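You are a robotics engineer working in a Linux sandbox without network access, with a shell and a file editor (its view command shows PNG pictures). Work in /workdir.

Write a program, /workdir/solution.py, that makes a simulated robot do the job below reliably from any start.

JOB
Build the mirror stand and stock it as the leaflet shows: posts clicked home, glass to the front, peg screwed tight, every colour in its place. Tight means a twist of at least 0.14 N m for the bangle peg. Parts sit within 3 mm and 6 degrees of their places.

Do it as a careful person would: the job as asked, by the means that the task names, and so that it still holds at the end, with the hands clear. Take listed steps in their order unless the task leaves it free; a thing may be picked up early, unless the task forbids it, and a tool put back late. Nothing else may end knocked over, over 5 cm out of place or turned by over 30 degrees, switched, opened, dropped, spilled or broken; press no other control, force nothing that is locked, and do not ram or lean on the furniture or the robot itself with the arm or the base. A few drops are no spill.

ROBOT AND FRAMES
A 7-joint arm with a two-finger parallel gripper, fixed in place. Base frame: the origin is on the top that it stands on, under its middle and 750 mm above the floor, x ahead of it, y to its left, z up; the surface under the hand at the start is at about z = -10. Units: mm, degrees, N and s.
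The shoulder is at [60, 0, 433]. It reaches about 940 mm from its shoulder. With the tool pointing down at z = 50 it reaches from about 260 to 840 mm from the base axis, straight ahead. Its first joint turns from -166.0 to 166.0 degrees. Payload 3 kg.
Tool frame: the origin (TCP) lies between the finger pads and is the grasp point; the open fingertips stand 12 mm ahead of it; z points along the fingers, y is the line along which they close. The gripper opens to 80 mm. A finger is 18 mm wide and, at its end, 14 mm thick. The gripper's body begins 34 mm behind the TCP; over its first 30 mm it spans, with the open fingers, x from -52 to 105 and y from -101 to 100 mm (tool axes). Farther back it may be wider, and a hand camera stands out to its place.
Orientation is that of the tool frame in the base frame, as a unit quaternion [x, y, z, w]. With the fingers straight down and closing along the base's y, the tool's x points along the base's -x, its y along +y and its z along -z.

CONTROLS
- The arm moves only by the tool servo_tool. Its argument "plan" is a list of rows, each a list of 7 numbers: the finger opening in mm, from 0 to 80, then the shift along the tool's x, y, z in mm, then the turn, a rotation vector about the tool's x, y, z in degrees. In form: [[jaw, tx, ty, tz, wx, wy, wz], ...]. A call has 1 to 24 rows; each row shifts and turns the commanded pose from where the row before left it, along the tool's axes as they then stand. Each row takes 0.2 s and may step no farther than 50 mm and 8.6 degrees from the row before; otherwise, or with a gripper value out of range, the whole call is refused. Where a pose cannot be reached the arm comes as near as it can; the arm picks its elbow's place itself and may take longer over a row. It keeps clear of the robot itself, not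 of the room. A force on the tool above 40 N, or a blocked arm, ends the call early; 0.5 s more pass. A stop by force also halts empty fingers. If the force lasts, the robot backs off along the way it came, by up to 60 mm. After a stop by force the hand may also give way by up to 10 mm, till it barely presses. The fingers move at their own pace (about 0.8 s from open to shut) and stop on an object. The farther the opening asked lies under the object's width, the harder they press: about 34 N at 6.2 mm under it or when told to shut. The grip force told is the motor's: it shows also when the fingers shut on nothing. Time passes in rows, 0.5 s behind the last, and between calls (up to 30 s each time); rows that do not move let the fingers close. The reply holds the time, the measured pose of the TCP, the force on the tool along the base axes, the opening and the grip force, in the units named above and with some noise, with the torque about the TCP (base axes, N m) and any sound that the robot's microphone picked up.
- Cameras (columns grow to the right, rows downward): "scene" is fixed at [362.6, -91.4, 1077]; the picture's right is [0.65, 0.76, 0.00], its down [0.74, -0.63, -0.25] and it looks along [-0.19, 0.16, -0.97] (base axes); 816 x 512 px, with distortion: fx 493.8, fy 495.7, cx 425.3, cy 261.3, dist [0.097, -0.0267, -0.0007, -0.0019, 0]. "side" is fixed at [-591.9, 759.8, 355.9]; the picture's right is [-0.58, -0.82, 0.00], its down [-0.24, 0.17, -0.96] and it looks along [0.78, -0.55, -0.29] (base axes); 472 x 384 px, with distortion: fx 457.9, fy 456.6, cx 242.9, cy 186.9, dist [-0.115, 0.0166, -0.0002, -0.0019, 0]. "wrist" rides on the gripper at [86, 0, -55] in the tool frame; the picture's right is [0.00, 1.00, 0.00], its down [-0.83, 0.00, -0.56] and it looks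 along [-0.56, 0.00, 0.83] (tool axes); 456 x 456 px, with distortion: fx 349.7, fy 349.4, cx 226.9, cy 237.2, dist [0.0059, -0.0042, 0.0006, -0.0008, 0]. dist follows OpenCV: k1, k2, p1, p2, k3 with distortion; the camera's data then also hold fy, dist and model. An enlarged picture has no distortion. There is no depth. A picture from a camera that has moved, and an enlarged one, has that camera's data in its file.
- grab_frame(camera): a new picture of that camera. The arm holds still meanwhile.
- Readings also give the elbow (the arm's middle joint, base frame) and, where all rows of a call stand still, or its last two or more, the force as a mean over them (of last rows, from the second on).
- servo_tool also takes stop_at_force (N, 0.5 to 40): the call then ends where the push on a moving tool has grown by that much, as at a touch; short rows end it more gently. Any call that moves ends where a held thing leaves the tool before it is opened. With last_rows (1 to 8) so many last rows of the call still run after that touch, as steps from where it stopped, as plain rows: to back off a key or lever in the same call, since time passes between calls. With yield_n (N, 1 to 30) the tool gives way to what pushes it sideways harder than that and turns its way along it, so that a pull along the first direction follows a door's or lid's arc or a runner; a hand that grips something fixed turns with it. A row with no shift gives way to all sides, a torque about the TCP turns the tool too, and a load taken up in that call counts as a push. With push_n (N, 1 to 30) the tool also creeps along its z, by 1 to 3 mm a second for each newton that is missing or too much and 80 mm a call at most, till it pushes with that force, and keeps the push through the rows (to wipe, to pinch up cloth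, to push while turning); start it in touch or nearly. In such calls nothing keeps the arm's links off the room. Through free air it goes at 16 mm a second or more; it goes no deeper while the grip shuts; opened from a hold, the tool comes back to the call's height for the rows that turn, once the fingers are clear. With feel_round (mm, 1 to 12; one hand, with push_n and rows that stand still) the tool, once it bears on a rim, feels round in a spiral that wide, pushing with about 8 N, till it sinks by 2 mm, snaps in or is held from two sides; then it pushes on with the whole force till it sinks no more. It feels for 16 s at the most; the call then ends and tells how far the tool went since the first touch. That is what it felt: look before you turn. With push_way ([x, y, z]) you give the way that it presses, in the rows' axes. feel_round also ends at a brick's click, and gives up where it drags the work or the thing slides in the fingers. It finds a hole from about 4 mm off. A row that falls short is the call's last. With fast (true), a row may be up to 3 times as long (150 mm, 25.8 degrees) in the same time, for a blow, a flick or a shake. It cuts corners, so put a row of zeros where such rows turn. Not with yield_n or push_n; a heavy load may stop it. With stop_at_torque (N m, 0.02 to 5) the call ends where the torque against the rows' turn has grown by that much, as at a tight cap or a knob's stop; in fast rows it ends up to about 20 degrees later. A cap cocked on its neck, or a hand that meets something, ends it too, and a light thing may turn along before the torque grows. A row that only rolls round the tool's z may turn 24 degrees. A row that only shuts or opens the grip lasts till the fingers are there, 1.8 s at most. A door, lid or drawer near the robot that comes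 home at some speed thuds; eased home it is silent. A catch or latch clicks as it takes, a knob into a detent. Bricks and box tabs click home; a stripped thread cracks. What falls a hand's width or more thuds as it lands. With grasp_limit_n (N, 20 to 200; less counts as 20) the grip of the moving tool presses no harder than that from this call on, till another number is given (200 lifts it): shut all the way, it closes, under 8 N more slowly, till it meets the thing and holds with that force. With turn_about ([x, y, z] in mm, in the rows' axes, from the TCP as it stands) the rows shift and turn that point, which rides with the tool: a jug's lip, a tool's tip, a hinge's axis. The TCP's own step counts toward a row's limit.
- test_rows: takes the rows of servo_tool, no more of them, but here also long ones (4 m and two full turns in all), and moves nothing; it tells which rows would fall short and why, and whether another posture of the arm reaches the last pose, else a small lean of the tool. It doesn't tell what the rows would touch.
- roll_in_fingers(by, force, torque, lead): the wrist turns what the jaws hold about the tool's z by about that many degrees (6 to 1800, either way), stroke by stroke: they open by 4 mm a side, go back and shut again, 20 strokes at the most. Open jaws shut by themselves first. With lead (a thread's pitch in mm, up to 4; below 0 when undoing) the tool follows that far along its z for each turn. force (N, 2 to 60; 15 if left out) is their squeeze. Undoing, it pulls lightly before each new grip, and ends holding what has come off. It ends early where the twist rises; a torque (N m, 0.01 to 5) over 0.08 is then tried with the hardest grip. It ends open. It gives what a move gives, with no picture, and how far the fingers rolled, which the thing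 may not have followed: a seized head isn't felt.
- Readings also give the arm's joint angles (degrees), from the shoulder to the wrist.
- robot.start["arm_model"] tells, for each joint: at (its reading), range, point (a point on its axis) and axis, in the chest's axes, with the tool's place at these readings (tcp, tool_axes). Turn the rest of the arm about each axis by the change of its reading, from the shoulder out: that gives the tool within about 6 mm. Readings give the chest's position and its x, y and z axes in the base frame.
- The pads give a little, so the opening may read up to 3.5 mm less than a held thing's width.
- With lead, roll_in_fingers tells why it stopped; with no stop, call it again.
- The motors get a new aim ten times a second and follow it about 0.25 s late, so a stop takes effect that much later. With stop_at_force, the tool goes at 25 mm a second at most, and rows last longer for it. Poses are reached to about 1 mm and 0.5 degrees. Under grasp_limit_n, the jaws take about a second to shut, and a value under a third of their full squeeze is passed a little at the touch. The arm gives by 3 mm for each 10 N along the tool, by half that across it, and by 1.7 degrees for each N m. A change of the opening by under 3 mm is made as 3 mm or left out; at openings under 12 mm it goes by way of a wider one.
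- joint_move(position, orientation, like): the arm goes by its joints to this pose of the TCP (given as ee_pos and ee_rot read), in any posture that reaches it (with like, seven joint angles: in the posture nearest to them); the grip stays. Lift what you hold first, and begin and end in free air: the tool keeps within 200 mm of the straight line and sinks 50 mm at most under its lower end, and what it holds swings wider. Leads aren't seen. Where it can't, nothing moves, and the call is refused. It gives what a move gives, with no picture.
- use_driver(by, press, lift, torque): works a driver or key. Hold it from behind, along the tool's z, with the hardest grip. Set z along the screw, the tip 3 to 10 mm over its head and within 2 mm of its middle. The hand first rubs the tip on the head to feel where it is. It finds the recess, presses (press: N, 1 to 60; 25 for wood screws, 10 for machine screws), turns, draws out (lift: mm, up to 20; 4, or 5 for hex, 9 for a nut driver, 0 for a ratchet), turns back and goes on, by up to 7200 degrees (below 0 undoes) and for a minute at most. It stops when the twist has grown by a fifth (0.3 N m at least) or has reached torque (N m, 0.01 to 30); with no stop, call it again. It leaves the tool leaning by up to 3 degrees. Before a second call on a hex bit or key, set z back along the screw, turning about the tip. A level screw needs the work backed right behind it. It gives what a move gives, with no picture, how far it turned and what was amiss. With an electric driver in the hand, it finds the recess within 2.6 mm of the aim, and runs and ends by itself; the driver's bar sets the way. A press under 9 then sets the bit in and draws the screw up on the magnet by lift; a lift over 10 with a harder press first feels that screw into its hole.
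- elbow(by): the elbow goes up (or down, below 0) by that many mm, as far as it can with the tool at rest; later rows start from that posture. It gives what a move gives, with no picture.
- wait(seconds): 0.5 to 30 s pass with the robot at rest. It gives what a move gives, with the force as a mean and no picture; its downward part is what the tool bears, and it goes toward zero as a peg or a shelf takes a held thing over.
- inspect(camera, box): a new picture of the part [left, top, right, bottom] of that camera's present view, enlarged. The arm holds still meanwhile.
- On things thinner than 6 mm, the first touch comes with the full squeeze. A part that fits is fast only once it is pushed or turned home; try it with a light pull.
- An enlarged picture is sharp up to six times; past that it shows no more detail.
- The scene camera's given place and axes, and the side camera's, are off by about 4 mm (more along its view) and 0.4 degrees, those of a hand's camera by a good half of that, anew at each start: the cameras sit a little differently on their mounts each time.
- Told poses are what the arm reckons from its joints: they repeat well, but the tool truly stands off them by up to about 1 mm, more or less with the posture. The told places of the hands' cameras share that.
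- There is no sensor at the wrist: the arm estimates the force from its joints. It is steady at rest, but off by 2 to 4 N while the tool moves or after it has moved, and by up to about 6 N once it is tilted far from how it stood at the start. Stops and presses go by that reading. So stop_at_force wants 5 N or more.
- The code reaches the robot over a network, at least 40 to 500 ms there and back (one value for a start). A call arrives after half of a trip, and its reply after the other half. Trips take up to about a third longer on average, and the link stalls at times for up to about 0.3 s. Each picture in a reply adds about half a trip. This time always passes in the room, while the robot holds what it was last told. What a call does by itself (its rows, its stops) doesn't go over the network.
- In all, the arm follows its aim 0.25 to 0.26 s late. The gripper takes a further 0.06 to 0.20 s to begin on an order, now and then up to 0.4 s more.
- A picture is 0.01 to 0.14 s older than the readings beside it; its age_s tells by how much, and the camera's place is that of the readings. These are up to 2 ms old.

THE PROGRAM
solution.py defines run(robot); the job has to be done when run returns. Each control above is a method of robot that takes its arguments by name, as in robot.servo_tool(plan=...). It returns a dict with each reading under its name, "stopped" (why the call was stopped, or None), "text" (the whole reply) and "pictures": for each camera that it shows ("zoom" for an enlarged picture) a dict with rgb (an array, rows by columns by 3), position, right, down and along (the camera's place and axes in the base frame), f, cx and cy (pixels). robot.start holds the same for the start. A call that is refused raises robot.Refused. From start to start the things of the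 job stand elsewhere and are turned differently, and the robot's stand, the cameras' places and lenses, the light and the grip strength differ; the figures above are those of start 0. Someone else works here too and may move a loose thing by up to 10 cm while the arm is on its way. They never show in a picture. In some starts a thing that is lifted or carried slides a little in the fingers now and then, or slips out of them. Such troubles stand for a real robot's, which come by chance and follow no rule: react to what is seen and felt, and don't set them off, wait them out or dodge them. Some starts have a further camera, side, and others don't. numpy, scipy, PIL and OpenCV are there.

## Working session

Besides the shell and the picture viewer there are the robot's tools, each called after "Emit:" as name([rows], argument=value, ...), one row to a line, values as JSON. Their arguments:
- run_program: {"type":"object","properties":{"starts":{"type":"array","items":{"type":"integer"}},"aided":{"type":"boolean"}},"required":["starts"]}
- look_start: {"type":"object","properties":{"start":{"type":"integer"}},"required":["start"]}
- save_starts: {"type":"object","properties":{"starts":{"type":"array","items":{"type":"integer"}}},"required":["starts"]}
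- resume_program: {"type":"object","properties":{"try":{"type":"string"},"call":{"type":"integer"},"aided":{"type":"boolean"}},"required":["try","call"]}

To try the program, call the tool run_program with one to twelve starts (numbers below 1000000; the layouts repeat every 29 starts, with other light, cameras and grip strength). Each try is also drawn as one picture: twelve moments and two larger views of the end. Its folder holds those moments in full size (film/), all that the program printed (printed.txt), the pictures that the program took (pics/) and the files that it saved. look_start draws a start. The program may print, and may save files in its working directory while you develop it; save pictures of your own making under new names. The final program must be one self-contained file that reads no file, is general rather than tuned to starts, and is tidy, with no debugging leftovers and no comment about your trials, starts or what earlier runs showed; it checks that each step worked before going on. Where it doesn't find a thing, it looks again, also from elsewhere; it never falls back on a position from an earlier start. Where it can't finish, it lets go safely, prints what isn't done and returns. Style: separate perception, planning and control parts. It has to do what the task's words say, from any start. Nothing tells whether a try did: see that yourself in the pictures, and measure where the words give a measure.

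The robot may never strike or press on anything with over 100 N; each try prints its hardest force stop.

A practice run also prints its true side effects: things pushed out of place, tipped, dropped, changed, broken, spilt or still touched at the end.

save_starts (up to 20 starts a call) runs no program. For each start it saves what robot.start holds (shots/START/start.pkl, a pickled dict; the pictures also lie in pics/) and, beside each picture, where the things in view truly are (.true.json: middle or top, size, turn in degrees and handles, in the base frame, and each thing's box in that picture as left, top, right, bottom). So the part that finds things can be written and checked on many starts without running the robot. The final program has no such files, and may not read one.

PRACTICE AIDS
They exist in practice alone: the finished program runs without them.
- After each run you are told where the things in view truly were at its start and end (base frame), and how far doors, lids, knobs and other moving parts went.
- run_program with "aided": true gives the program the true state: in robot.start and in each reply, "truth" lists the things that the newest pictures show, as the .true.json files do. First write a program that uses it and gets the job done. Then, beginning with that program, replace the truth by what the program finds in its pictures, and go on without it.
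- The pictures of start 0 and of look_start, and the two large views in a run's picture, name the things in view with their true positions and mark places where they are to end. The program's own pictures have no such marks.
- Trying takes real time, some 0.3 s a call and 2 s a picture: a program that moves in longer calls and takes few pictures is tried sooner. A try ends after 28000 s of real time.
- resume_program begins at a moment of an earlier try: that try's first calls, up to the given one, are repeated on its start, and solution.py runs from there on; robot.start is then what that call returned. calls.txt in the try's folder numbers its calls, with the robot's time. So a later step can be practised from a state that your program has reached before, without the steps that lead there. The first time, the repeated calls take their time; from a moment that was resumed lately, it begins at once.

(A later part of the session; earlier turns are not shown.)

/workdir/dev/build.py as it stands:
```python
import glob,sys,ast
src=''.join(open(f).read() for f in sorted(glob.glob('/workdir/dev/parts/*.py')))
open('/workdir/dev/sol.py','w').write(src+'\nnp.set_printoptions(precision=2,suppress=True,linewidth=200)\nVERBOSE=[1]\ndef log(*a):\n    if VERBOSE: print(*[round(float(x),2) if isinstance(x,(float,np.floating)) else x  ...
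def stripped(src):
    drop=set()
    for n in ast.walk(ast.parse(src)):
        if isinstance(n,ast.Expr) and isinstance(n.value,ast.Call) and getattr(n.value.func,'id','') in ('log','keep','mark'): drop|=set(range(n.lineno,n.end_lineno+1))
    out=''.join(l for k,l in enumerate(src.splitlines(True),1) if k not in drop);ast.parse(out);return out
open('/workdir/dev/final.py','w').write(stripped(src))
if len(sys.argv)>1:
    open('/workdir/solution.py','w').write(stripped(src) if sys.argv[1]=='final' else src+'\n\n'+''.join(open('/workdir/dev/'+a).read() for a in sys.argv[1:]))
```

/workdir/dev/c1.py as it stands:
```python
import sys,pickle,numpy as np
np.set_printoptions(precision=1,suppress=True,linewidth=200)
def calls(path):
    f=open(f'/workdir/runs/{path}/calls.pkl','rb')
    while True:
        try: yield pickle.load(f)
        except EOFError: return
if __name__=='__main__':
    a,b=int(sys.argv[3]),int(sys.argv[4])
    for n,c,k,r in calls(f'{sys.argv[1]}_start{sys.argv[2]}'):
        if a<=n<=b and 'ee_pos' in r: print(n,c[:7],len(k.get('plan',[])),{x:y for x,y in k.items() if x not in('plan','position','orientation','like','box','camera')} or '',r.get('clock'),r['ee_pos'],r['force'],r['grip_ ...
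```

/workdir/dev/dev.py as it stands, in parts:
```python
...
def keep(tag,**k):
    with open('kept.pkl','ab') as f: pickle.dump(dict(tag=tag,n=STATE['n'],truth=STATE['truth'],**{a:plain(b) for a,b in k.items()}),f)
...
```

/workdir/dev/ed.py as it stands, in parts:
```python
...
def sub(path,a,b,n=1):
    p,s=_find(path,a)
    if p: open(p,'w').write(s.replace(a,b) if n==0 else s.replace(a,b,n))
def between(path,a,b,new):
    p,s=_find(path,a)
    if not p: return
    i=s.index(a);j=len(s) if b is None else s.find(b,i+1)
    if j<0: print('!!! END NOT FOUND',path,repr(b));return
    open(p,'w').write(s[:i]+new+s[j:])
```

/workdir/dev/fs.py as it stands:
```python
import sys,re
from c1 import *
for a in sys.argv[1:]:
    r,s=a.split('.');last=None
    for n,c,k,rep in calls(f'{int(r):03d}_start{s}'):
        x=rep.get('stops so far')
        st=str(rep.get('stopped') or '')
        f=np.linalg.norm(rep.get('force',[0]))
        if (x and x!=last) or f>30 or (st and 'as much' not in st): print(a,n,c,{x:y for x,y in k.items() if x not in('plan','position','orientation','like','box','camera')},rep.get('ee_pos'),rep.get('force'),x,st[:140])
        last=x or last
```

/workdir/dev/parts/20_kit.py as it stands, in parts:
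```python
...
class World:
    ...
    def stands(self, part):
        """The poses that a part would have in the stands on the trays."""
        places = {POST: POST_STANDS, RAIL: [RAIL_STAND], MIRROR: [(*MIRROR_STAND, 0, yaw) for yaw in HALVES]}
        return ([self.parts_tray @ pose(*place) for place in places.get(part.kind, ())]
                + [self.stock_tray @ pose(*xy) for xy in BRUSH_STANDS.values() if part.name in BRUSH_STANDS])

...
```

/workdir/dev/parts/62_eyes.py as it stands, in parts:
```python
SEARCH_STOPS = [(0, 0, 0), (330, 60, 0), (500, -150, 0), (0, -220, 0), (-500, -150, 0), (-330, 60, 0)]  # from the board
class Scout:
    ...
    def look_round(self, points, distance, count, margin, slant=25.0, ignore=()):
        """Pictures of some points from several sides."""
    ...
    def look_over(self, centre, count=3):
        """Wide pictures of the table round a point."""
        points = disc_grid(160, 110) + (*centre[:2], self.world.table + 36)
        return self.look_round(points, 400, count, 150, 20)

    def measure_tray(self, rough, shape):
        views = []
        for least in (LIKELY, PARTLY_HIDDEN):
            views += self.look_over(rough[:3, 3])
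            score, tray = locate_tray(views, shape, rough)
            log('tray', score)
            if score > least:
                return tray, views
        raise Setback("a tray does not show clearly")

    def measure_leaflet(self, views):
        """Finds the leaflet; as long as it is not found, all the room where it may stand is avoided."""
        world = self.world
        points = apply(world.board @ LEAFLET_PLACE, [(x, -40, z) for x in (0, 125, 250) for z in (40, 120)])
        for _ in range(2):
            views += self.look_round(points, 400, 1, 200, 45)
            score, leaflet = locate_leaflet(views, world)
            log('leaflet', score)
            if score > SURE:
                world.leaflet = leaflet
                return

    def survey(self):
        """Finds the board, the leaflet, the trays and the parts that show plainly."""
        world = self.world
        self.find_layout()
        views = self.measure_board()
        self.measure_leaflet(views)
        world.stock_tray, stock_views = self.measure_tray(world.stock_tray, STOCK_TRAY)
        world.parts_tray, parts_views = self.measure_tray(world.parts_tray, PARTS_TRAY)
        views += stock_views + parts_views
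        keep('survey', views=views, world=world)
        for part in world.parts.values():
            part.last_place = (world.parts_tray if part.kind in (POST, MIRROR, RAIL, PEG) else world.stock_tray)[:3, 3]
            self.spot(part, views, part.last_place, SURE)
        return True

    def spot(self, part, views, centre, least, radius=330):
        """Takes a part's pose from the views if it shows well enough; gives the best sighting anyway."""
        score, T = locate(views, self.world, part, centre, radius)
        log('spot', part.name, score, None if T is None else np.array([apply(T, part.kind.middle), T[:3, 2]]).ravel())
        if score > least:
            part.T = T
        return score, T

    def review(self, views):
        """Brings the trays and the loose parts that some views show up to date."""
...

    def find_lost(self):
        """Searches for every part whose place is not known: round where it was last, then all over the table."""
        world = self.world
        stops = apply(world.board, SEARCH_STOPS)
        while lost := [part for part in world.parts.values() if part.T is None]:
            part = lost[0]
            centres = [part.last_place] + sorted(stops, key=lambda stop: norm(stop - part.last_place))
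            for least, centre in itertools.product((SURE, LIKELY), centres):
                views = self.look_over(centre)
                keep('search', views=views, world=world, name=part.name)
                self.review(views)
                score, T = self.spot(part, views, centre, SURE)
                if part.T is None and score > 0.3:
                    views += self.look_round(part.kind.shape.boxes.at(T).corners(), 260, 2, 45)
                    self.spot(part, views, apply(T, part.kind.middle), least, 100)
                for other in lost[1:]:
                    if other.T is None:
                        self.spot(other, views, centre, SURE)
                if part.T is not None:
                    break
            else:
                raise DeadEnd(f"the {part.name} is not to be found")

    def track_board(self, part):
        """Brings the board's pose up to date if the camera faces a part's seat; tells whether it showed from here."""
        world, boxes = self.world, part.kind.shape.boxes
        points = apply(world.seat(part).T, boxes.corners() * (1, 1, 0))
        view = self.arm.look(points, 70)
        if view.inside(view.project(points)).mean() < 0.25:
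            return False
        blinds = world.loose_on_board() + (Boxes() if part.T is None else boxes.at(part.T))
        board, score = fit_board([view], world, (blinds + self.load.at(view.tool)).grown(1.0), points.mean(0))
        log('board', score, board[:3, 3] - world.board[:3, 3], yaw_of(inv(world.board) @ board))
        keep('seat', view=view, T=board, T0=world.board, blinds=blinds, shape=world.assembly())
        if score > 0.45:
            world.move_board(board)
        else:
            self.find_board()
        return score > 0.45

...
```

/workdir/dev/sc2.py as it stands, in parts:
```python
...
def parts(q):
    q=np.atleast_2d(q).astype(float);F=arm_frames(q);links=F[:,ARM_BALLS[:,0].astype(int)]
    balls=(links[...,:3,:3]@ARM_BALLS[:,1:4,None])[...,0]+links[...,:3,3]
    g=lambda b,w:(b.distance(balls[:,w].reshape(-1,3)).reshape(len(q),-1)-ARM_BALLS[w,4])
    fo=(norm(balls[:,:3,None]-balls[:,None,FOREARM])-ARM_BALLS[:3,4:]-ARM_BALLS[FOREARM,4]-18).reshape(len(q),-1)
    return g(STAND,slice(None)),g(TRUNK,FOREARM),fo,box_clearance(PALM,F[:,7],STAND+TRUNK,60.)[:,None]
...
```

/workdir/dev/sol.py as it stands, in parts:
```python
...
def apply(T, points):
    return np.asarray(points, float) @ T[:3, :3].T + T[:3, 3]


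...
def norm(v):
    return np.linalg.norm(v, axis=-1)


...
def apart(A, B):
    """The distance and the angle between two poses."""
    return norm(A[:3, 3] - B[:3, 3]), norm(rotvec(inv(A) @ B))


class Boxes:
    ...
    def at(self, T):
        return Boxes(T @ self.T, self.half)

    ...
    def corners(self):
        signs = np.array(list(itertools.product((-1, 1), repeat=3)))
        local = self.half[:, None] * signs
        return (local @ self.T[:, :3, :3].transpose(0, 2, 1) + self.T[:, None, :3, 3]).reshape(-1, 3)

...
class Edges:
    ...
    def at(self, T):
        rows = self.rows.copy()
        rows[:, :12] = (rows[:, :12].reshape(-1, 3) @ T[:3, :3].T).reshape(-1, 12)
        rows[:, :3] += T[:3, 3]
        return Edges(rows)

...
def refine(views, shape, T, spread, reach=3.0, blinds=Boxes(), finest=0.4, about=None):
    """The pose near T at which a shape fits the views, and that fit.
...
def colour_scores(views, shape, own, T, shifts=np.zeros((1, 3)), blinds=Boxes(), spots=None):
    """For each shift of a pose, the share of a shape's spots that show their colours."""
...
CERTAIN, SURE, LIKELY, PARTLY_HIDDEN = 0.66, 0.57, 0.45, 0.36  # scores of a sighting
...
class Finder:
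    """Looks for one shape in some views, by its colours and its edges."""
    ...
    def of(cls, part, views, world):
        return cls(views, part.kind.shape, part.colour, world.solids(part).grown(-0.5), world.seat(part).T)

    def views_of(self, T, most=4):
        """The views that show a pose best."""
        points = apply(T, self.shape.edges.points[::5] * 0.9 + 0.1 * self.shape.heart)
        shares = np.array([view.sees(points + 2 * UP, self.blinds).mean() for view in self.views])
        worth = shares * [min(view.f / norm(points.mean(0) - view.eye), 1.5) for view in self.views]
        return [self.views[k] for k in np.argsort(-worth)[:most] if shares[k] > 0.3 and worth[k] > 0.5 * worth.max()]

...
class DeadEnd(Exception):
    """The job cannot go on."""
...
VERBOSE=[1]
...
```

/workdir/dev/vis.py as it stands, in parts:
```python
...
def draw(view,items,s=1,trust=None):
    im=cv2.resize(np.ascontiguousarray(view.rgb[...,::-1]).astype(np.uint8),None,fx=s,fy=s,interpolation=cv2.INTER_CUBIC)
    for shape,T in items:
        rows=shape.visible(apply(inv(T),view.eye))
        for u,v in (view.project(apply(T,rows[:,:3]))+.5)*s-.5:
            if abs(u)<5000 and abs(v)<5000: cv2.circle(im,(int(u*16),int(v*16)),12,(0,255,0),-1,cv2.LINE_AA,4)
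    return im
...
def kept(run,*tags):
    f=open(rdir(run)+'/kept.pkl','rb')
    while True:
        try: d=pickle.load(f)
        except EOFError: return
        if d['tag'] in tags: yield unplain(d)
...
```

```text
                                                                                                                                                                                                                                                                                                                                                                                                                                                                                                                                                                                                                                                                                                                                                                                                                                                                                                                                                                                                                                                                                                                                                                                                                                                                                                                                                                                                                                                                                                                                                                                                                                                                                                                                                                                                                                                                                                                                                                                                                                                                                                                                                                                                                                                                     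                                                                                                                                                                                                                                                                                                              
open: [] 1338 s

start 281: the program ran to its end; ended at 1637 s after 904 calls; force stops 0; side effects: none; picture: runs/070_start281/film.png
truly, at the start (base frame, mm): mirror middle [78.0, 432.0, 68.0], turned -45.0 degrees; top rail middle [-52.0, 300.0, 20.0], turned -45.0 degrees; bangle middle [595.0, -76.0, 14.0], turned -44.0 degrees; lipstick rack middle [404.0, -137.0, 20.0], turned -44.0 degrees; brush holder middle [498.0, -198.0, 28.0], turned -44.0 degrees; red lipstick middle [387.0, -59.0, 42.0], turned -88.0 degrees; pink lipstick middle [555.0, -155.0, 42.0], turned -173.0 degrees; orange lipstick middle [478.0, -274.0, 36.0], turned 148.0 degrees; purple lipstick middle [543.0, -112.0, 42.0], turned -72.0 degrees; teal nail polish middle [456.0, -18.0, 39.0], turned -44.0 degrees; yellow nail polish middle [499.0, -60.0, 39.0], turned -44.0 degrees; black powder brush middle [497.0, 95.0, 11.0], turned -111.0 degrees; white blusher brush middle [541.0, -10.0, 67.0], turned -44.0 degrees; grooved post middle [-35.0, 403.0, 80.0], turned -45.0 degrees; grooved post middle [8.0, 361.0, 80.0], turned -45.0 degrees; bangle peg middle [49.0, 296.0, 26.0], turned -18.0 degrees
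truly, at the end (base frame, mm): mirror middle [341.0, 197.0, 84.0], turned -51.0 degrees; top rail middle [341.0, 197.0, 153.0], turned 129.0 degrees; bangle middle [357.0, 50.0, 30.0], turned -125.0 degrees; lipstick rack middle [250.0, 166.0, 24.0], turned -51.0 degrees; brush holder middle [197.0, 255.0, 32.0], turned -51.0 degrees; red lipstick middle [219.0, 205.0, 50.0], turned -51.0 degrees; pink lipstick middle [239.0, 179.0, 50.0], turned 129.0 degrees; orange lipstick middle [260.0, 153.0, 50.0], turned -141.0 degrees; purple lipstick middle [281.0, 127.0, 50.0], turned -141.0 degrees; teal nail polish middle [300.0, 86.0, 43.0], turned -111.0 degrees; yellow nail polish middle [337.0, 115.0, 43.0], turned -110.0 degrees; black powder brush middle [212.0, 267.0, 75.0], turned 5.0 degrees; white blusher brush middle [181.0, 242.0, 75.0], turned 81.0 degrees; grooved post middle [286.0, 266.0, 84.0], turned -51.0 degrees; grooved post middle [396.0, 129.0, 84.0], turned -51.0 degrees; bangle peg middle [357.0, 50.0, 48.0], turned 38.0 degrees
                                                                                                                                                                                                                                                                                                                                                                                                                                                                                                                                                                                                                                                                                                                                                                                                                                                                                                                                                                                                                                                                                                                                                                                                                                                                                                                                                                                 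                                                                                                                                                                                                                                                                                                                                                                                                                                                                                                                                                                                                                                                                                                                                                                                                                                                                                                                                                                                                                                                                                                                                                                                                  
open: [] 1657 s

start 282: the program ran to its end; ended at 1124 s after 672 calls; force stops 0; side effects: none; picture: runs/070_start282/film.png
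truly, at the start (base frame, mm): mirror middle [349.0, 288.0, 62.0], turned -64.0 degrees; top rail middle [184.0, 207.0, 14.0], turned -64.0 degrees; bangle middle [437.0, -482.0, 8.0], turned -25.0 degrees; lipstick rack middle [232.0, -444.0, 14.0], turned -79.0 degrees; brush holder middle [87.0, -393.0, 17.0], turned 8.0 degrees; red lipstick middle [310.0, -462.0, 36.0], turned -85.0 degrees; pink lipstick middle [314.0, -505.0, 36.0], turned -6.0 degrees; orange lipstick middle [365.0, -489.0, 36.0], turned 167.0 degrees; purple lipstick middle [291.0, -418.0, 36.0], turned -79.0 degrees; teal nail polish middle [344.0, -378.0, 33.0], turned -79.0 degrees; yellow nail polish middle [355.0, -437.0, 33.0], turned -79.0 degrees; black powder brush middle [408.0, -366.0, 62.0], turned -79.0 degrees; white blusher brush middle [418.0, -420.0, 62.0], turned -79.0 degrees; grooved post middle [233.0, 298.0, 74.0], turned -64.0 degrees; grooved post middle [260.0, 244.0, 74.0], turned -64.0 degrees; bangle peg middle [291.0, 181.0, 26.0], turned 116.0 degrees
truly, at the end (base frame, mm): mirror middle [417.0, -100.0, 78.0], turned -87.0 degrees; top rail middle [416.0, -101.0, 147.0], turned 93.0 degrees; bangle middle [342.0, -229.0, 24.0], turned 142.0 degrees; lipstick rack middle [324.0, -73.0, 18.0], turned -87.0 degrees; brush holder middle [333.0, 31.0, 27.0], turned 93.0 degrees; red lipstick middle [322.0, -24.0, 44.0], turned 3.0 degrees; pink lipstick middle [324.0, -56.0, 44.0], turned 93.0 degrees; orange lipstick middle [325.0, -90.0, 44.0], turned 94.0 degrees; purple lipstick middle [327.0, -123.0, 44.0], turned -87.0 degrees; teal nail polish middle [316.0, -167.0, 37.0], turned -18.0 degrees; yellow nail polish middle [364.0, -165.0, 37.0], turned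 -135.0 degrees; black powder brush middle [354.0, 32.0, 70.0], turned -42.0 degrees; white blusher brush middle [313.0, 30.0, 70.0], turned 138.0 degrees; grooved post middle [412.0, -13.0, 78.0], turned -87.0 degrees; grooved post middle [420.0, -189.0, 78.0], turned 93.0 degrees; bangle peg middle [342.0, -230.0, 42.0], turned 137.0 degrees
                                                                                                                                                                                                                                                                                                                                                                                                                                                                                                                                                                                                                                                                                                                                                                                                                                                                                                                                                                                                                                                                                                                                                                                                                                                                                                                                                                                                                                                                                                                                                                                                                                                                                                                                                                                                                                                                                                                                                                                                                                                                                                                                      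                                                                                                                                                                                                                                                                                                                                                                                                                                             
open: [] 1168 s

start 283: the program ran to its end; ended at 1161 s after 737 calls; force stops 0; side effects: none; picture: runs/070_start283/film.png
truly, at the start (base frame, mm): mirror middle [387.0, 265.0, 68.0], turned -95.0 degrees; top rail middle [202.0, 282.0, 20.0], turned -95.0 degrees; bangle middle [344.0, -442.0, 14.0], turned -99.0 degrees; lipstick rack middle [86.0, -276.0, 14.0], turned 33.0 degrees; brush holder middle [189.0, -433.0, 28.0], turned -99.0 degrees; red lipstick middle [270.0, -446.0, 42.0], turned 9.0 degrees; pink lipstick middle [254.0, -271.0, 42.0], turned -99.0 degrees; orange lipstick middle [425.0, -360.0, 36.0], turned -99.0 degrees; purple lipstick middle [247.0, -316.0, 42.0], turned -99.0 degrees; teal nail polish middle [317.0, -306.0, 39.0], turned 35.0 degrees; yellow nail polish middle [302.0, -354.0, 39.0], turned -99.0 degrees; black powder brush middle [409.0, -280.0, 17.0], turned 50.0 degrees; white blusher brush middle [367.0, -359.0, 67.0], turned -99.0 degrees; grooved post middle [292.0, 334.0, 80.0], turned -95.0 degrees; grooved post middle [287.0, 274.0, 80.0], turned -95.0 degrees; bangle peg middle [281.0, 204.0, 32.0], turned 85.0 degrees
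truly, at the end (base frame, mm): mirror middle [398.0, -42.0, 84.0], turned -95.0 degrees; top rail middle [398.0, -43.0, 153.0], turned 85.0 degrees; bangle middle [308.0, -161.0, 30.0], turned 16.0 degrees; lipstick rack middle [311.0, -3.0, 24.0], turned -95.0 degrees; brush holder middle [333.0, 98.0, 32.0], turned -95.0 degrees; red lipstick middle [315.0, 46.0, 50.0], turned 85.0 degrees; pink lipstick middle [312.0, 14.0, 50.0], turned 175.0 degrees; orange lipstick middle [310.0, -19.0, 50.0], turned -95.0 degrees; purple lipstick middle [307.0, -52.0, 50.0], turned -95.0 degrees; teal nail polish middle [291.0, -95.0, 43.0], turned 76.0 degrees; yellow nail polish middle [338.0, -100.0, 43.0], turned -148.0 degrees; black powder brush middle [353.0, 97.0, 75.0], turned -73.0 degrees; white blusher brush middle [313.0, 100.0, 75.0], turned 130.0 degrees; grooved post middle [406.0, 45.0, 84.0], turned -95.0 degrees; grooved post middle [391.0, -130.0, 84.0], turned -95.0 degrees; bangle peg middle [308.0, -160.0, 48.0], turned -78.0 degrees
                                                                                                                                                                                                                                                                                                                                                                                                                                                                                                                                                                                                                                                                                                                                                                                                                                                                                                                                                                                                                                                                                                                                                                                                                                                                                                                                                                                    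                                                                                                                                                                                                                                                                                                                                                                                                                                                                                                                                                                                                                                                                                                                                                                                                                                                                                                                                                                                                                                                                                                                                                                                               
open: [] 1262 s

start 284: the program ran to its end; ended at 1202 s after 691 calls; force stops 1, the hardest at 40 N; side effects: none; picture: runs/070_start284/film.png
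truly, at the start (base frame, mm): mirror middle [372.0, 245.0, 65.0], turned -96.0 degrees; top rail middle [188.0, 263.0, 17.0], turned -96.0 degrees; bangle middle [432.0, -487.0, 11.0], turned -89.0 degrees; lipstick rack middle [253.0, -395.0, 17.0], turned -89.0 degrees; brush holder middle [277.0, -505.0, 26.0], turned -89.0 degrees; red lipstick middle [314.0, -450.0, 39.0], turned -57.0 degrees; pink lipstick middle [314.0, -334.0, 39.0], turned -89.0 degrees; orange lipstick middle [357.0, -493.0, 39.0], turned 170.0 degrees; purple lipstick middle [315.0, -379.0, 39.0], turned -89.0 degrees; teal nail polish middle [375.0, -348.0, 36.0], turned -89.0 degrees; yellow nail polish middle [375.0, -408.0, 36.0], turned -89.0 degrees; black powder brush middle [440.0, -347.0, 65.0], turned -89.0 degrees; white blusher brush middle [440.0, -402.0, 65.0], turned -89.0 degrees; grooved post middle [279.0, 315.0, 77.0], turned -96.0 degrees; grooved post middle [273.0, 255.0, 77.0], turned -96.0 degrees; bangle peg middle [266.0, 185.0, 29.0], turned 84.0 degrees
truly, at the end (base frame, mm): mirror middle [435.0, -79.0, 81.0], turned -86.0 degrees; top rail middle [434.0, -79.0, 150.0], turned 94.0 degrees; bangle middle [363.0, -210.0, 27.0], turned -160.0 degrees; lipstick rack middle [342.0, -54.0, 21.0], turned -86.0 degrees; brush holder middle [348.0, 50.0, 30.0], turned 94.0 degrees; red lipstick middle [339.0, -5.0, 47.0], turned 4.0 degrees; pink lipstick middle [341.0, -37.0, 47.0], turned -85.0 degrees; orange lipstick middle [343.0, -71.0, 47.0], turned -86.0 degrees; purple lipstick middle [345.0, -103.0, 47.0], turned -86.0 degrees; teal nail polish middle [336.0, -148.0, 40.0], turned -10.0 degrees; yellow nail polish middle [384.0, -146.0, 40.0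], turned -133.0 degrees; black powder brush middle [369.0, 51.0, 73.0], turned 51.0 degrees; white blusher brush middle [329.0, 49.0, 73.0], turned -175.0 degrees; grooved post middle [428.0, 8.0, 81.0], turned -86.0 degrees; grooved post middle [441.0, -167.0, 81.0], turned -86.0 degrees; bangle peg middle [364.0, -210.0, 45.0], turned -99.0 degrees
                                                                                                                                                                                                                                                                                                                                                                                                                                                                                                                                                                                                                                                                                                                                                                                                                                                                                                                                                                                                                                                                                                                                                                                                                                                                                                                                                                                                                                                                                                                                                                                                                                                                                                                                                                                                                                                                                                                                                                                                                                                                                                                              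                                                                                                                                                                                                                                                                                                                                                                                                                                                     
open: [] 1292 s

start 285: the program ran to its end; ended at 932 s after 618 calls; force stops 0; side effects: none; picture: runs/070_start285/film.png
truly, at the start (base frame, mm): mirror middle [98.0, 457.0, 64.0], turned -53.0 degrees; top rail middle [-51.0, 347.0, 16.0], turned -53.0 degrees; bangle middle [570.0, -67.0, 10.0], turned 76.0 degrees; lipstick rack middle [366.0, -99.0, 16.0], turned -50.0 degrees; brush holder middle [254.0, -84.0, 18.0], turned -146.0 degrees; red lipstick middle [486.0, -99.0, 38.0], turned 52.0 degrees; pink lipstick middle [419.0, 26.0, 38.0], turned 31.0 degrees; orange lipstick middle [363.0, -29.0, 38.0], turned -123.0 degrees; purple lipstick middle [404.0, -48.0, 38.0], turned -50.0 degrees; teal nail polish middle [492.0, -147.0, 35.0], turned -58.0 degrees; yellow nail polish middle [469.0, -33.0, 35.0], turned -50.0 degrees; black powder brush middle [487.0, 113.0, 19.0], turned -32.0 degrees; white blusher brush middle [516.0, 12.0, 63.0], turned -50.0 degrees; grooved post middle [-18.0, 446.0, 76.0], turned -53.0 degrees; grooved post middle [18.0, 397.0, 76.0], turned -53.0 degrees; bangle peg middle [59.0, 341.0, 28.0], turned 127.0 degrees
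truly, at the end (base frame, mm): mirror middle [334.0, 251.0, 80.0], turned -51.0 degrees; top rail middle [335.0, 250.0, 149.0], turned 129.0 degrees; bangle middle [353.0, 103.0, 26.0], turned 70.0 degrees; lipstick rack middle [245.0, 217.0, 20.0], turned -50.0 degrees; brush holder middle [190.0, 306.0, 28.0], turned -51.0 degrees; red lipstick middle [213.0, 256.0, 46.0], turned 129.0 degrees; pink lipstick middle [234.0, 230.0, 46.0], turned 40.0 degrees; orange lipstick middle [255.0, 205.0, 46.0], turned -50.0 degrees; purple lipstick middle [277.0, 179.0, 46.0], turned -51.0 degrees; teal nail polish middle [295.0, 138.0, 39.0], turned -108.0 degrees; yellow nail polish middle [332.0, 167.0, 39.0], turned -104.0 degrees; black powder brush middle [205.0, 319.0, 71.0], turned 28.0 degrees; white blusher brush middle [174.0, 294.0, 71.0], turned -96.0 degrees; grooved post middle [279.0, 318.0, 80.0], turned -51.0 degrees; grooved post middle [391.0, 183.0, 80.0], turned -51.0 degrees; bangle peg middle [353.0, 103.0, 44.0], turned 82.0 degrees
                                                                                                                                                                                                                                                                                                                                                                                                                                                                                                                                                                                                                                                                                                                                                                                                                                                                                                                                                                                                                                                                                                                                                                                                                                                                                                                                                                                 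                                                                                                                                                                                                                                                                                                                                                                                                                                                                                                                                                                                                                                                                                                                                                                                                                                                                                                                                                                                                                                                                                                                                                                                                  
open: [] 1059 s
```

```bash
cd /workdir/dev && cut -c1-150 /workdir/runs/070_start279/printed.txt | grep -v "view\|relocate\|tray shift" | head -80; for s in 266 275 276 277 278 280 281 282 283 284 285; do echo $s $(grep -h "Setback\|slipped" ../runs/070_start$s/printed.txt | tr '\n' '|'); done; python3 fs.py 70.278 | grep limit | cut -c1-120;python3 fs.py 70.284| grep limit | cut -c1-120
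```

```text
[4] layout 0.91
[25] calibration [  2.72  -1.04   3.46  -0.03   0.06   0.08   0.     0.02   0.04   0.04   0.04  -0.03   0.   -14.64  -3.77  -3.69  -0.79] 0.18
[25] board [ 514.34 -270.22   12.31] -176.79
[28] leaflet 0.63
[37] tray 0.64
[47] tray 0.57
[47] spot first post 0.82 [ 829.45 -218.76   71.18   -0.      0.      1.  ]
[47] spot second post 0.79 [ 888.55 -210.27   71.18    0.      0.      1.  ]
[47] spot mirror 0.45 [ 845.85 -317.38   58.66   -0.02    0.      1.  ]
[47] spot top rail 0.77 [ 817.19 -134.45   10.29    0.     -0.01    1.  ]
[47] spot bangle peg 0.81 [ 760.56 -228.78   23.22    0.     -0.      1.  ]
[47] spot brush holder 0.65 [ 113.98 -197.36   19.9    -0.      0.      1.  ]
[47] spot lipstick rack 0.76 [293.13  -6.09   5.04  -0.    -0.     1.  ]
[47] spot red lipstick 0.69 [ 117.84 -293.95   33.4     0.      0.      1.  ]
[47] spot pink lipstick 0.7 [ 262.72 -217.21   33.13   -0.     -0.      1.  ]
[47] spot orange lipstick 0.7 [ 154.13 -285.15   33.27    0.      0.      1.  ]
[47] spot purple lipstick 0.63 [ 207.57 -245.96   32.98   -0.      0.      1.  ]
[47] spot teal nail polish 0.62 [ 291.89 -259.63   29.6    -0.     -0.      1.  ]
[47] spot yellow nail polish 0.6 [ 214.32 -291.75   29.94   -0.      0.      1.  ]
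[47] spot bangle 0.71 [ 137.82 -351.03    4.75   -0.      0.      1.  ]
[47] spot black powder brush 0.62 [ 247.65 -437.97    2.37    0.93   -0.37    0.09]
[47] spot white blusher brush 0.65 [ 223.47 -356.48   58.34   -0.      0.01    1.  ]
[56] spot mirror 0.47 [ 844.43 -314.78   58.83   -0.     -0.03    1.  ]
[63] spot mirror 0.35 [ 843.51 -312.03   59.02   -0.01    0.01    1.  ]
[72] spot mirror 0.52 [ 843.96 -317.34   58.77    0.     -0.      1.  ]
[79] spot mirror 0.53 [ 844.35 -317.37   58.73   -0.01   -0.      1.  ]
[89] spot mirror 0.56 [ 842.33 -314.48   59.32   -0.      0.      1.  ]
[96] spot mirror 0.45 [ 844.81 -318.88   59.13   -0.01    0.02    1.  ]
[105] spot mirror 0.0 None
[114] spot mirror 0.0 None
[124] spot mirror 0.0 None
[132] by joints [-121.73  -20.12   -5.37  163.55    0.     44.27 -166.64] [-117.5  -20.3  -10.1  163.5   -2.1   44.2 -165.3]
[136] spot mirror 0.0 None
[146] spot mirror 0.43 [ 844.32 -317.8    58.61   -0.01    0.01    1.  ]
[152] spot mirror 0.44 [ 844.44 -318.06   58.52   -0.      0.01    1.  ]
[161] spot mirror 0.3 [ 843.68 -317.01   59.34    0.01    0.03    1.  ]
[168] spot mirror 0.35 [ 844.3  -317.84   58.68    0.      0.      1.  ]
[179] spot mirror 0.0 None
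[188] spot mirror 0.55 [ 842.27 -314.87   59.32    0.     -0.      1.  ]
[195] spot mirror 0.32 [ 843.27 -310.59   59.22   -0.01   -0.02    1.  ]
[204] spot mirror 0.0 None
[214] spot mirror 0.0 None
[224] spot mirror 0.0 None
Stopping: the mirror is not to be found
Not done: first post, second post, mirror, top rail, bangle peg, brush holder, lipstick rack, red lipstick, pink lipstick, orange lipstick, purple lip
[227] MARK 509 s
                                                                                                                                                      
open: ['first post', 'second post', 'mirror'] 509 s
266 Setback: the second post has shifted|Setback: the bangle peg has shifted|
275 Setback: the lipstick rack is not where it was|
276 Setback: the red lipstick has shifted|
277 Setback: the purple lipstick has shifted|
278
280 Setback: the top rail has shifted|Setback: the bangle peg has shifted|
281 Setback: the arm was stopped on its way|The pink lipstick has slipped out of the hand.|Setback: the arm was stopped on its way|The bangle has slipped out of the hand.|
282
283 Setback: the black powder brush has shifted|
284
285
70.278 75 servo_tool {'stop_at_force': 9} [289.3, 9.9, 19.2] [3.1, -2.4, -1.0] 1, the hardest at 40 N stopped in row 3: 
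70.278 282 servo_tool {'stop_at_torque': 0.33, 'grasp_limit_n': 26.0} [294.0, -121.7, 49.1] [4.5, -0.1, -0.5] 1, the har
70.284 304 servo_tool {'stop_at_torque': 0.33, 'grasp_limit_n': 26.0} [363.7, -210.1, 52.0] [0.0, 0.1, 0.4] None stopped
70.284 309 servo_tool {'stop_at_torque': 0.33, 'grasp_limit_n': 26.0} [363.5, -210.3, 51.8] [-0.2, -1.5, 0.6] None stopp
70.284 380 servo_tool {'stop_at_force': 8.0} [347.8, 49.7, 53.3] [-0.8, -1.9, -0.8] 1, the hardest at 40 N stopped in ro
```

View /workdir/runs/070_start279/film.png

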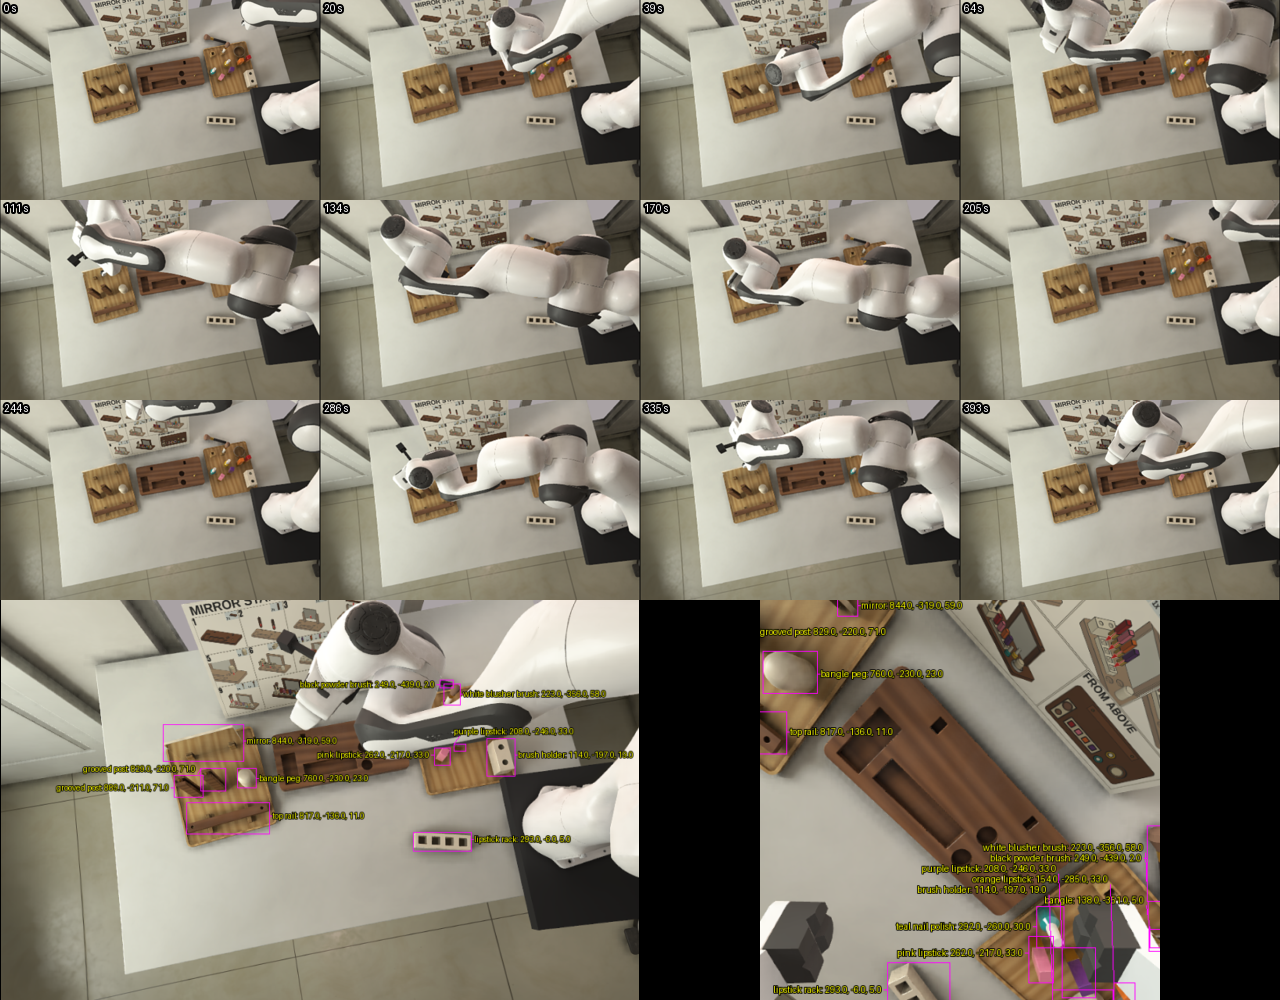

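```bash
cd /workdir/dev && for n in "spot mirror" "check mirror"; do grep -h -m1 "\] $n" ../runs/0[4-7]*/printed.txt | awk '{print $4}' | sort -n | uniq -c | awk '{printf "%s×%s ",$2,$1}'; echo; done; grep -n "def mirror_shape" -A16 parts/20_kit.py; grep -n "^COLOURS" -A22 parts/20_kit.py; python3 build.py; cat > t279.py <<'EOF'
from vis import *
VERBOSE.clear()
k=next(kept('70.279','survey'));W=k['world'];vs=k['views'];p=W.parts['mirror']
f=Finder.of(p,vs,W)
for h in W.stands(p):
    v=f.views_of(h)
    T,fit=refine(v,f.shape,h,(1.5,1.5,.3,.8,.8,1.5),6,f.blinds,.8)
    print(len(v),fit.score,fit.strict_score,colour_scores(v,f.shape,f.own,T,blinds=f.blinds),[colour_scores([x],f.shape,f.own,T) for x in v],apart(T,h))
k2=next(kept('70.279','search'))
cv2.imwrite('o.png',np.vstack([np.hstack([cv2.resize(draw(v,[(f.shape,W.stands(p)[0])]),(520,520)) for v in x]) for x in (vs[-3:],k2['views'][:3])]))
EOF
python3 t279.py
```

```text
0.45×1 0.53×1 0.55×1 0.59×1 0.6×1 0.61×3 0.62×4 0.63×1 0.64×4 0.65×3 0.66×3 0.67×3 0.68×7 0.69×9 0.7×6 0.71×5 0.72×8 0.73×9 0.74×16 0.75×7 0.76×5 0.77×4 0.78×3 0.79×6 0.8×4 0.81×7 0.82×5 0.83×6 0.84×3 0.85×2 0.86×1 0.87×2 0.88×1 0.9×1 0.91×2 0.92×2 
0.19×1 0.67×2 0.72×1 0.73×1 0.74×1 0.75×2 0.76×5 0.77×4 0.78×2 0.79×4 0.8×8 0.81×11 0.82×13 0.83×15 0.84×16 0.85×11 0.86×13 0.87×14 0.88×7 0.89×7 0.9×3 0.91×1 0.92×1 
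187:def mirror_shape():
188-    return block_shape(82, 3, 124, 0.5, 4).painted((0, 0, 62), {-2.9: "glass", np.inf: "cream"}, axis=1)
189-
190-
191-def lipstick_shape():
192-    shape = block_shape(9.5, 9.5, 72, 1.5, 2.5)
193-    shape.edges += Edges.rectangle(9.4, 9.4, 24, step=2.5, trim=2)
194-    return shape.painted((0, 0, 64), {24: "gold", np.inf: OWN})
195-
196-
197-def polish_shape():
198-    profile = [(10.5, 0), (13.8, 3.1), (13.9, 29), (8, 35.7), (7, 66)]
199-    shape = Shape.turned(profile, [(14, 0, 33), (7.5, 33, 66)], 2.5, (1,))
200-    return shape.painted((0, 0, 22), {36: OWN, np.inf: "white"})
201-
202-
203-def finger_marks():
8:COLOURS = {
9-    "red": ((0.75, 0.12), (1.6, -0.2), 0.17, -3, 1), "pink": ((0.45, -0.02), (0.52, -0.22), 0.075, -0.9, 1),
10-    "orange": ((0.5, 0.35), (0.64, 0.95), 0.06, -0.95, 1), "purple": ((0.32, -0.3), (0.52, -0.85), 0.09, -3, -0.2),
11-    "teal": ((-0.2, 0.1), (-1.0, -0.03), 0.1, -3, 1), "yellow": ((0.2, 0.58), (0.22, 1.4), 0.06, -3, 1),
12-    "gold": ((0.33, 0.55), (0.45, 1.35), 0.08, -3, 1), "walnut": ((0.27, 0.18), (0.42, 0.45), 0.045, -3, -0.35),
13-    "bristle": ((0.2, 0.1), (0.28, 0.18), 0.04, -1.4, -0.15), "bamboo": ((0.2, 0.31), (0.26, 0.41), 0.04, -1.6, 0.1),
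14-    "cream": ((0.055, 0.085), (0.12, 0.17), 0.03, -1.1, 1), "white": ((0.0, 0.0), (0.07, 0.06), 0.04, -0.7, 1),
15-    "black": ((0.02, -0.03), (0.1, 0.07), 0.07, -5, -0.7)}
16-OWN = "own"  # stands for the colour that a part's name gives
17-CREAM = {np.inf: "cream"}
18-
19-
20-class Shape:
21-    """What is known of a rigid thing: its edges, the boxes that it fills and its colours."""
22-
23-    def __init__(self, edges, boxes=Boxes(), profile=None, holes=Edges()):
24-        self.edges, self.boxes, self.holes = edges + holes, boxes, holes
25-        self.profile = None if profile is None else np.array(profile, float)
26-        self.heart, self.spots, self.bands, self.band_axis = edges.points.mean(0), np.zeros((0, 3)), {}, 2
27-
28-    def painted(self, heart, bands, axis=2, spots=None):
29-        """The shape with colours that each reach up to a level along an axis; the plainest shows round its heart."""
30-        if spots is None:
3 0.4896374243146525 0.42860142551974967 [0.64] [array([0.22]), array([0.7]), array([0.83])] (np.float64(2.415082303837695), np.float64(0.6690758013843886))
3 0.48963742431460955 0.4286014255197354 [0.25] [array([0.58]), array([0.06]), array([0.05])] (np.float64(2.4150823038194473), np.float64(0.6690758013785788))
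```

View /workdir/dev/o.png

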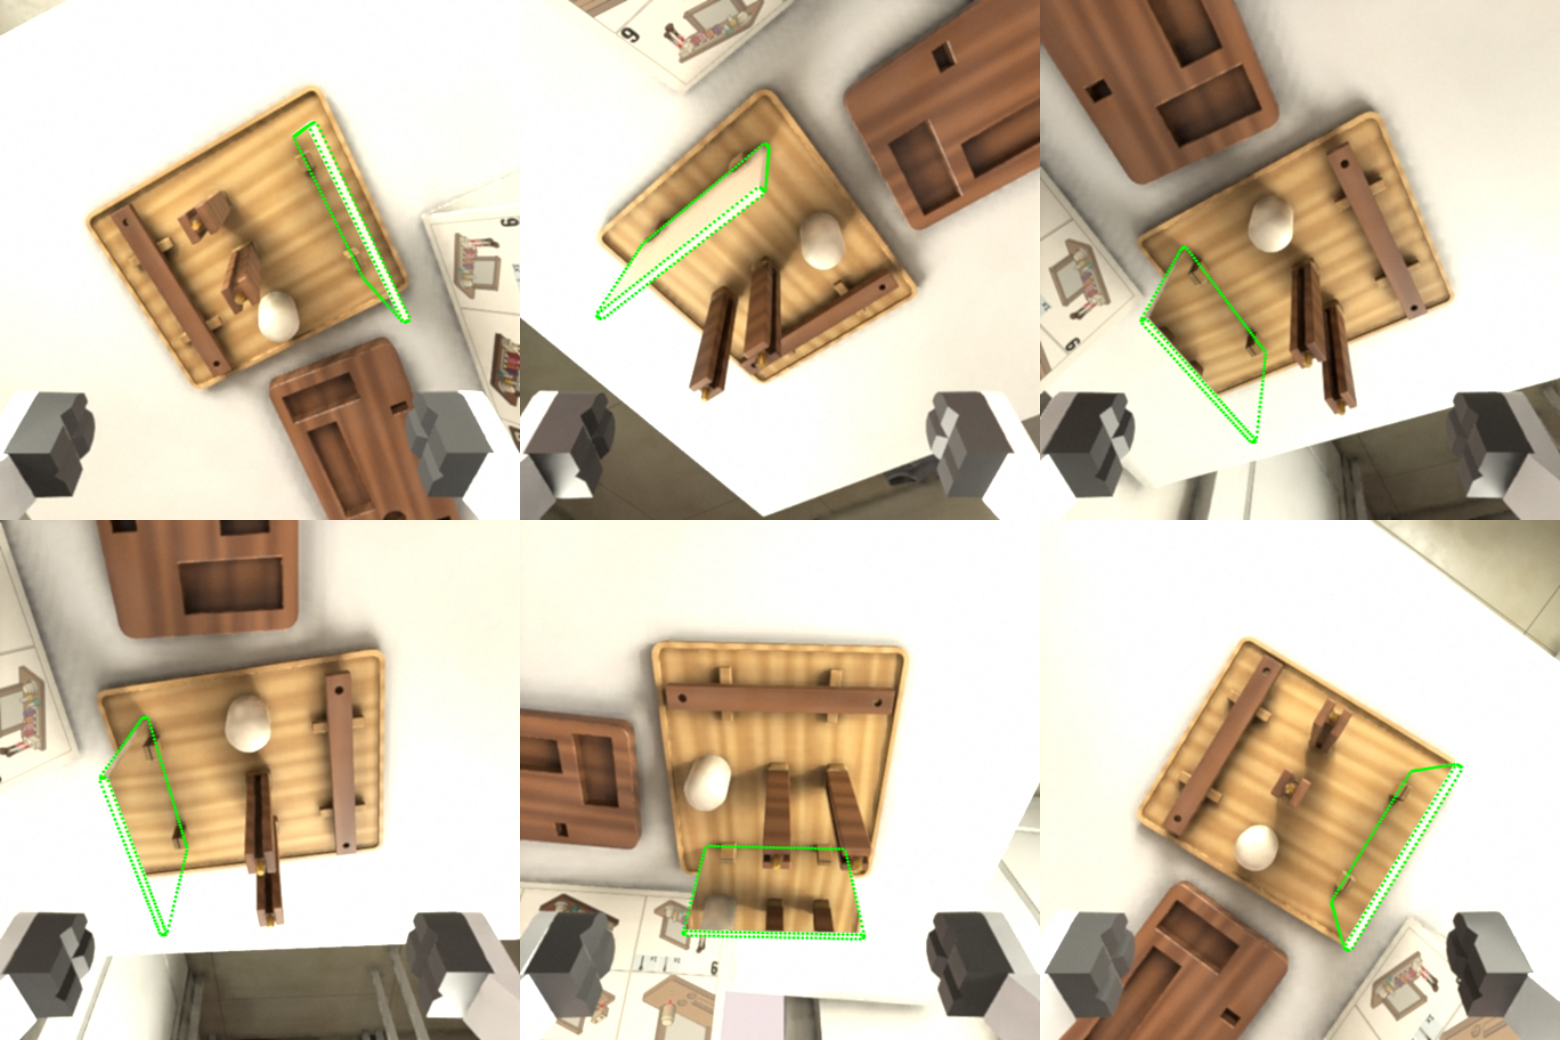

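```bash
cd /workdir/dev && python3 - <<'EOF'
from ed import *
between('62','    def find_lost(self):','    def track_board(self, part):','''    def search(self, part):
        """Looks for a part round where it was last, then all over the table; gives the best sighting."""
        world, best = self.world, (0.0, None)
        stops = sorted(apply(world.board, SEARCH_STOPS), key=lambda stop: norm(stop - part.last_place))
        for centre in [part.last_place] + stops:
            views = self.look_over(centre)
            keep('search', views=views, world=world, name=part.name)
            self.review(views)
            score, T = self.spot(part, views, centre)
            best = max(best, (score, T), key=first)
            if part.T is None and score > 0.3:
                views += self.look_round(part.kind.shape.boxes.at(T).corners(), 260, 2, 45)
                best = max(best, self.spot(part, views, apply(T, part.kind.middle), 100), key=first)
            for other in world.parts.values():
                if other.T is None and other is not part:
                    self.spot(other, views, centre)
            if part.T is not None:
                break
        return best

    def find_lost(self):
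        """Searches for every part whose place is not known; a faint sighting counts if there is no other."""
        while lost := [part for part in self.world.parts.values() if part.T is None]:
            for least in (LIKELY, PARTLY_HIDDEN):
                score, T = self.search(lost[0])
                if score > least:
                    lost[0].T = T
                    break
            else:
                raise DeadEnd(f"the {lost[0].name} is not to be found")

''')
sub('62','self.spot(part, views, part.last_place, SURE)','self.spot(part, views, part.last_place)')
sub('62','def spot(self, part, views, centre, least, radius=330):','def spot(self, part, views, centre, radius=330):')
sub('62','''        if score > least:
            part.T = T
        return score, T''','''        if score > SURE:
            part.T = T
        return score, T''')
EOF
grep -n "def search" -B3 -A42 parts/62_eyes.py | tail -16; grep -n "\.spot(" parts/*.py dev.py x*.py; grep -n "class Part" -A32 parts/20_kit.py;  grep -n "def fit_closely" -A50 parts/30_view.py
```

```text
185-                    break
186-            else:
187-                raise DeadEnd(f"the {lost[0].name} is not to be found")
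188-
189-    def track_board(self, part):
190-        """Brings the board's pose up to date if the camera faces a part's seat; tells whether it showed from here."""
191-        world, boxes = self.world, part.kind.shape.boxes
192-        points = apply(world.seat(part).T, boxes.corners() * (1, 1, 0))
193-        view = self.arm.look(points, 70)
194-        if view.inside(view.project(points)).mean() < 0.25:
195-            return False
196-        blinds = world.loose_on_board() + (Boxes() if part.T is None else boxes.at(part.T))
197-        board, score = fit_board([view], world, (blinds + self.load.at(view.tool)).grown(1.0), points.mean(0))
198-        log('board', score, board[:3, 3] - world.board[:3, 3], yaw_of(inv(world.board) @ board))
199-        keep('seat', view=view, T=board, T0=world.board, blinds=blinds, shape=world.assembly())
200-        if score > 0.45:
parts/62_eyes.py:138:            self.spot(part, views, part.last_place)
parts/62_eyes.py:166:            score, T = self.spot(part, views, centre)
parts/62_eyes.py:170:                best = max(best, self.spot(part, views, apply(T, part.kind.middle), 100), key=first)
parts/62_eyes.py:173:                    self.spot(other, views, centre)
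405:class Part:
406-    def __init__(self, name):
407-        self.name, self.kind, self.colour = name, KINDS[name], name.split()[0]
408-        self.T = None  # where it is, if known and not in the hand
409-        self.last_place = None  # round where to look for it otherwise
410-        self.taken = self.placed = False
411-        self.missed_at = []  # places where a close look did not show it
412-
413-    def credit(self, T):
414-        """How far a sighting is to be believed."""
415-        return 0.75 ** sum(norm(apply(T, self.kind.middle) - place) < 25 for place in self.missed_at)
416-
417-    def lose(self):
418-        self.last_place, self.T, self.placed = self.middle, None, False
419-
420-    @property
421-    def middle(self):
422-        return apply(self.T, self.kind.middle)
423-
424-
425-class World:
426-    """Where everything is, as far as it has been seen."""
427-
428-    def __init__(self):
429-        self.room = self.board = self.parts_tray = self.stock_tray = self.leaflet = None
430-        self.parts = {name: Part(name) for name in KINDS}
431-        self.mishaps = []  # tool poses at which something did not work
432-
433-    @property
434-    def table(self):
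435-        return self.board[2, 3] - BOARD_THICKNESS
436-
437-    def seat(self, part):
387:def fit_closely(view, part, blinds, seat=None):
388-    """A part's pose in a close view, or None if it does not show.
389-
390-    A part that stands free may be off sideways, and one in a seat may sit too high.
391-    """
392-    shape = part.kind.shape
393-    if seat is None:
394-        yaws = np.arange(-5, 6) * 70 / max(level_reach(shape, part.T), 28)
395-        guesses = sweep([view], shape, spun(part.T, yaws, shape.heart), disc_grid(6, 1.2), 1.2, blinds)[:4]
396-        spread = (1.5, 1.5, 0.3, 0.2, 0.2, 2)
397-    else:
398-        guesses = [raised(part.T, dz) for dz in np.arange(3, min(seat.entry, 30) + 1, 3)]
399-        spread = (0.4, 0.4, 1.5, 1, 1, 1.5)
400-    fits = [refine([view], shape, T, spread, 3.0, blinds, 0.35, part.T[:3, 3]) for T in [part.T] + guesses]
401-    T, fit = max(fits, key=lambda item: item[1].score - apart(item[0], part.T)[0] / 100)
402-    if seat is None and part.taken and part.kind in (RACK, HOLDER):
403-        T, fit = refine([view], shape, right_way_up(view, part.kind, T, blinds), spread, 1.5, blinds, 0.35)
404-    colour = colour_scores([view], shape, part.colour, T, blinds=blinds)[0]
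405-    log('check', part.name, fit.score, colour, T[:3, 3] - part.T[:3, 3], rotvec(T @ inv(part.T)))
406-    keep('check', view=view, name=part.name, T=T, T0=part.T, blinds=blinds)
407-    return T if fit.score > (0.52 if seat is None else 0.64) - 0.1 * ramp(colour, 0.1, 0.5) else None
408-
409-
410-def holes_show(view, shape, T, blinds):
411-    """How much speaks for a block's holes being where a pose has them; below zero if more speaks against it."""
412-    fit = refine([view], Shape(shape.holes, shape.boxes), T, (0.5, 0.5, 0.5, 0, 0, 0), 2.0, blinds)[1]
413-    return fit.evidence - 0.5 * fit.weight.sum()
414-
415-
416-def right_way_up(view, kind, T, blinds):
417-    """A fallen block's pose, turned over if its holes clearly are on the other side."""
418-    over = T @ pose(z=kind.height) @ turn(x=180)
419-    return over if holes_show(view, kind.shape, over, blinds) > holes_show(view, kind.shape, T, blinds) + 4 else T
420-
421-
422-def fit_board(views, world, blinds, about, radius=15.0, angle=3.0):
423-    """The board's pose and how well it shows there; it is light and may have slid on the table."""
424-    shape = world.assembly()
425-    best, fit = refine(views, shape, world.board, (0.8, 0.8, 0, 0, 0, 0.2), 2.5, blinds, about=about)
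426-    score, step = fit.score, 2 + radius / 30
427-    guesses = spun(world.board, np.arange(-angle, angle + 0.1, step / 2.5))
428-    for guess in sweep(views, shape, guesses, disc_grid(radius, step), step, blinds, 200)[:3]:
429-        slid_to, fit = refine(views, shape, guess, (3, 3, 0, 0, 0, 1), 1.5 * step, blinds, about=about)
430-        if fit.score > score + 0.06:
431-            best, score = slid_to, fit.score - 0.05
432-    return best, score
```

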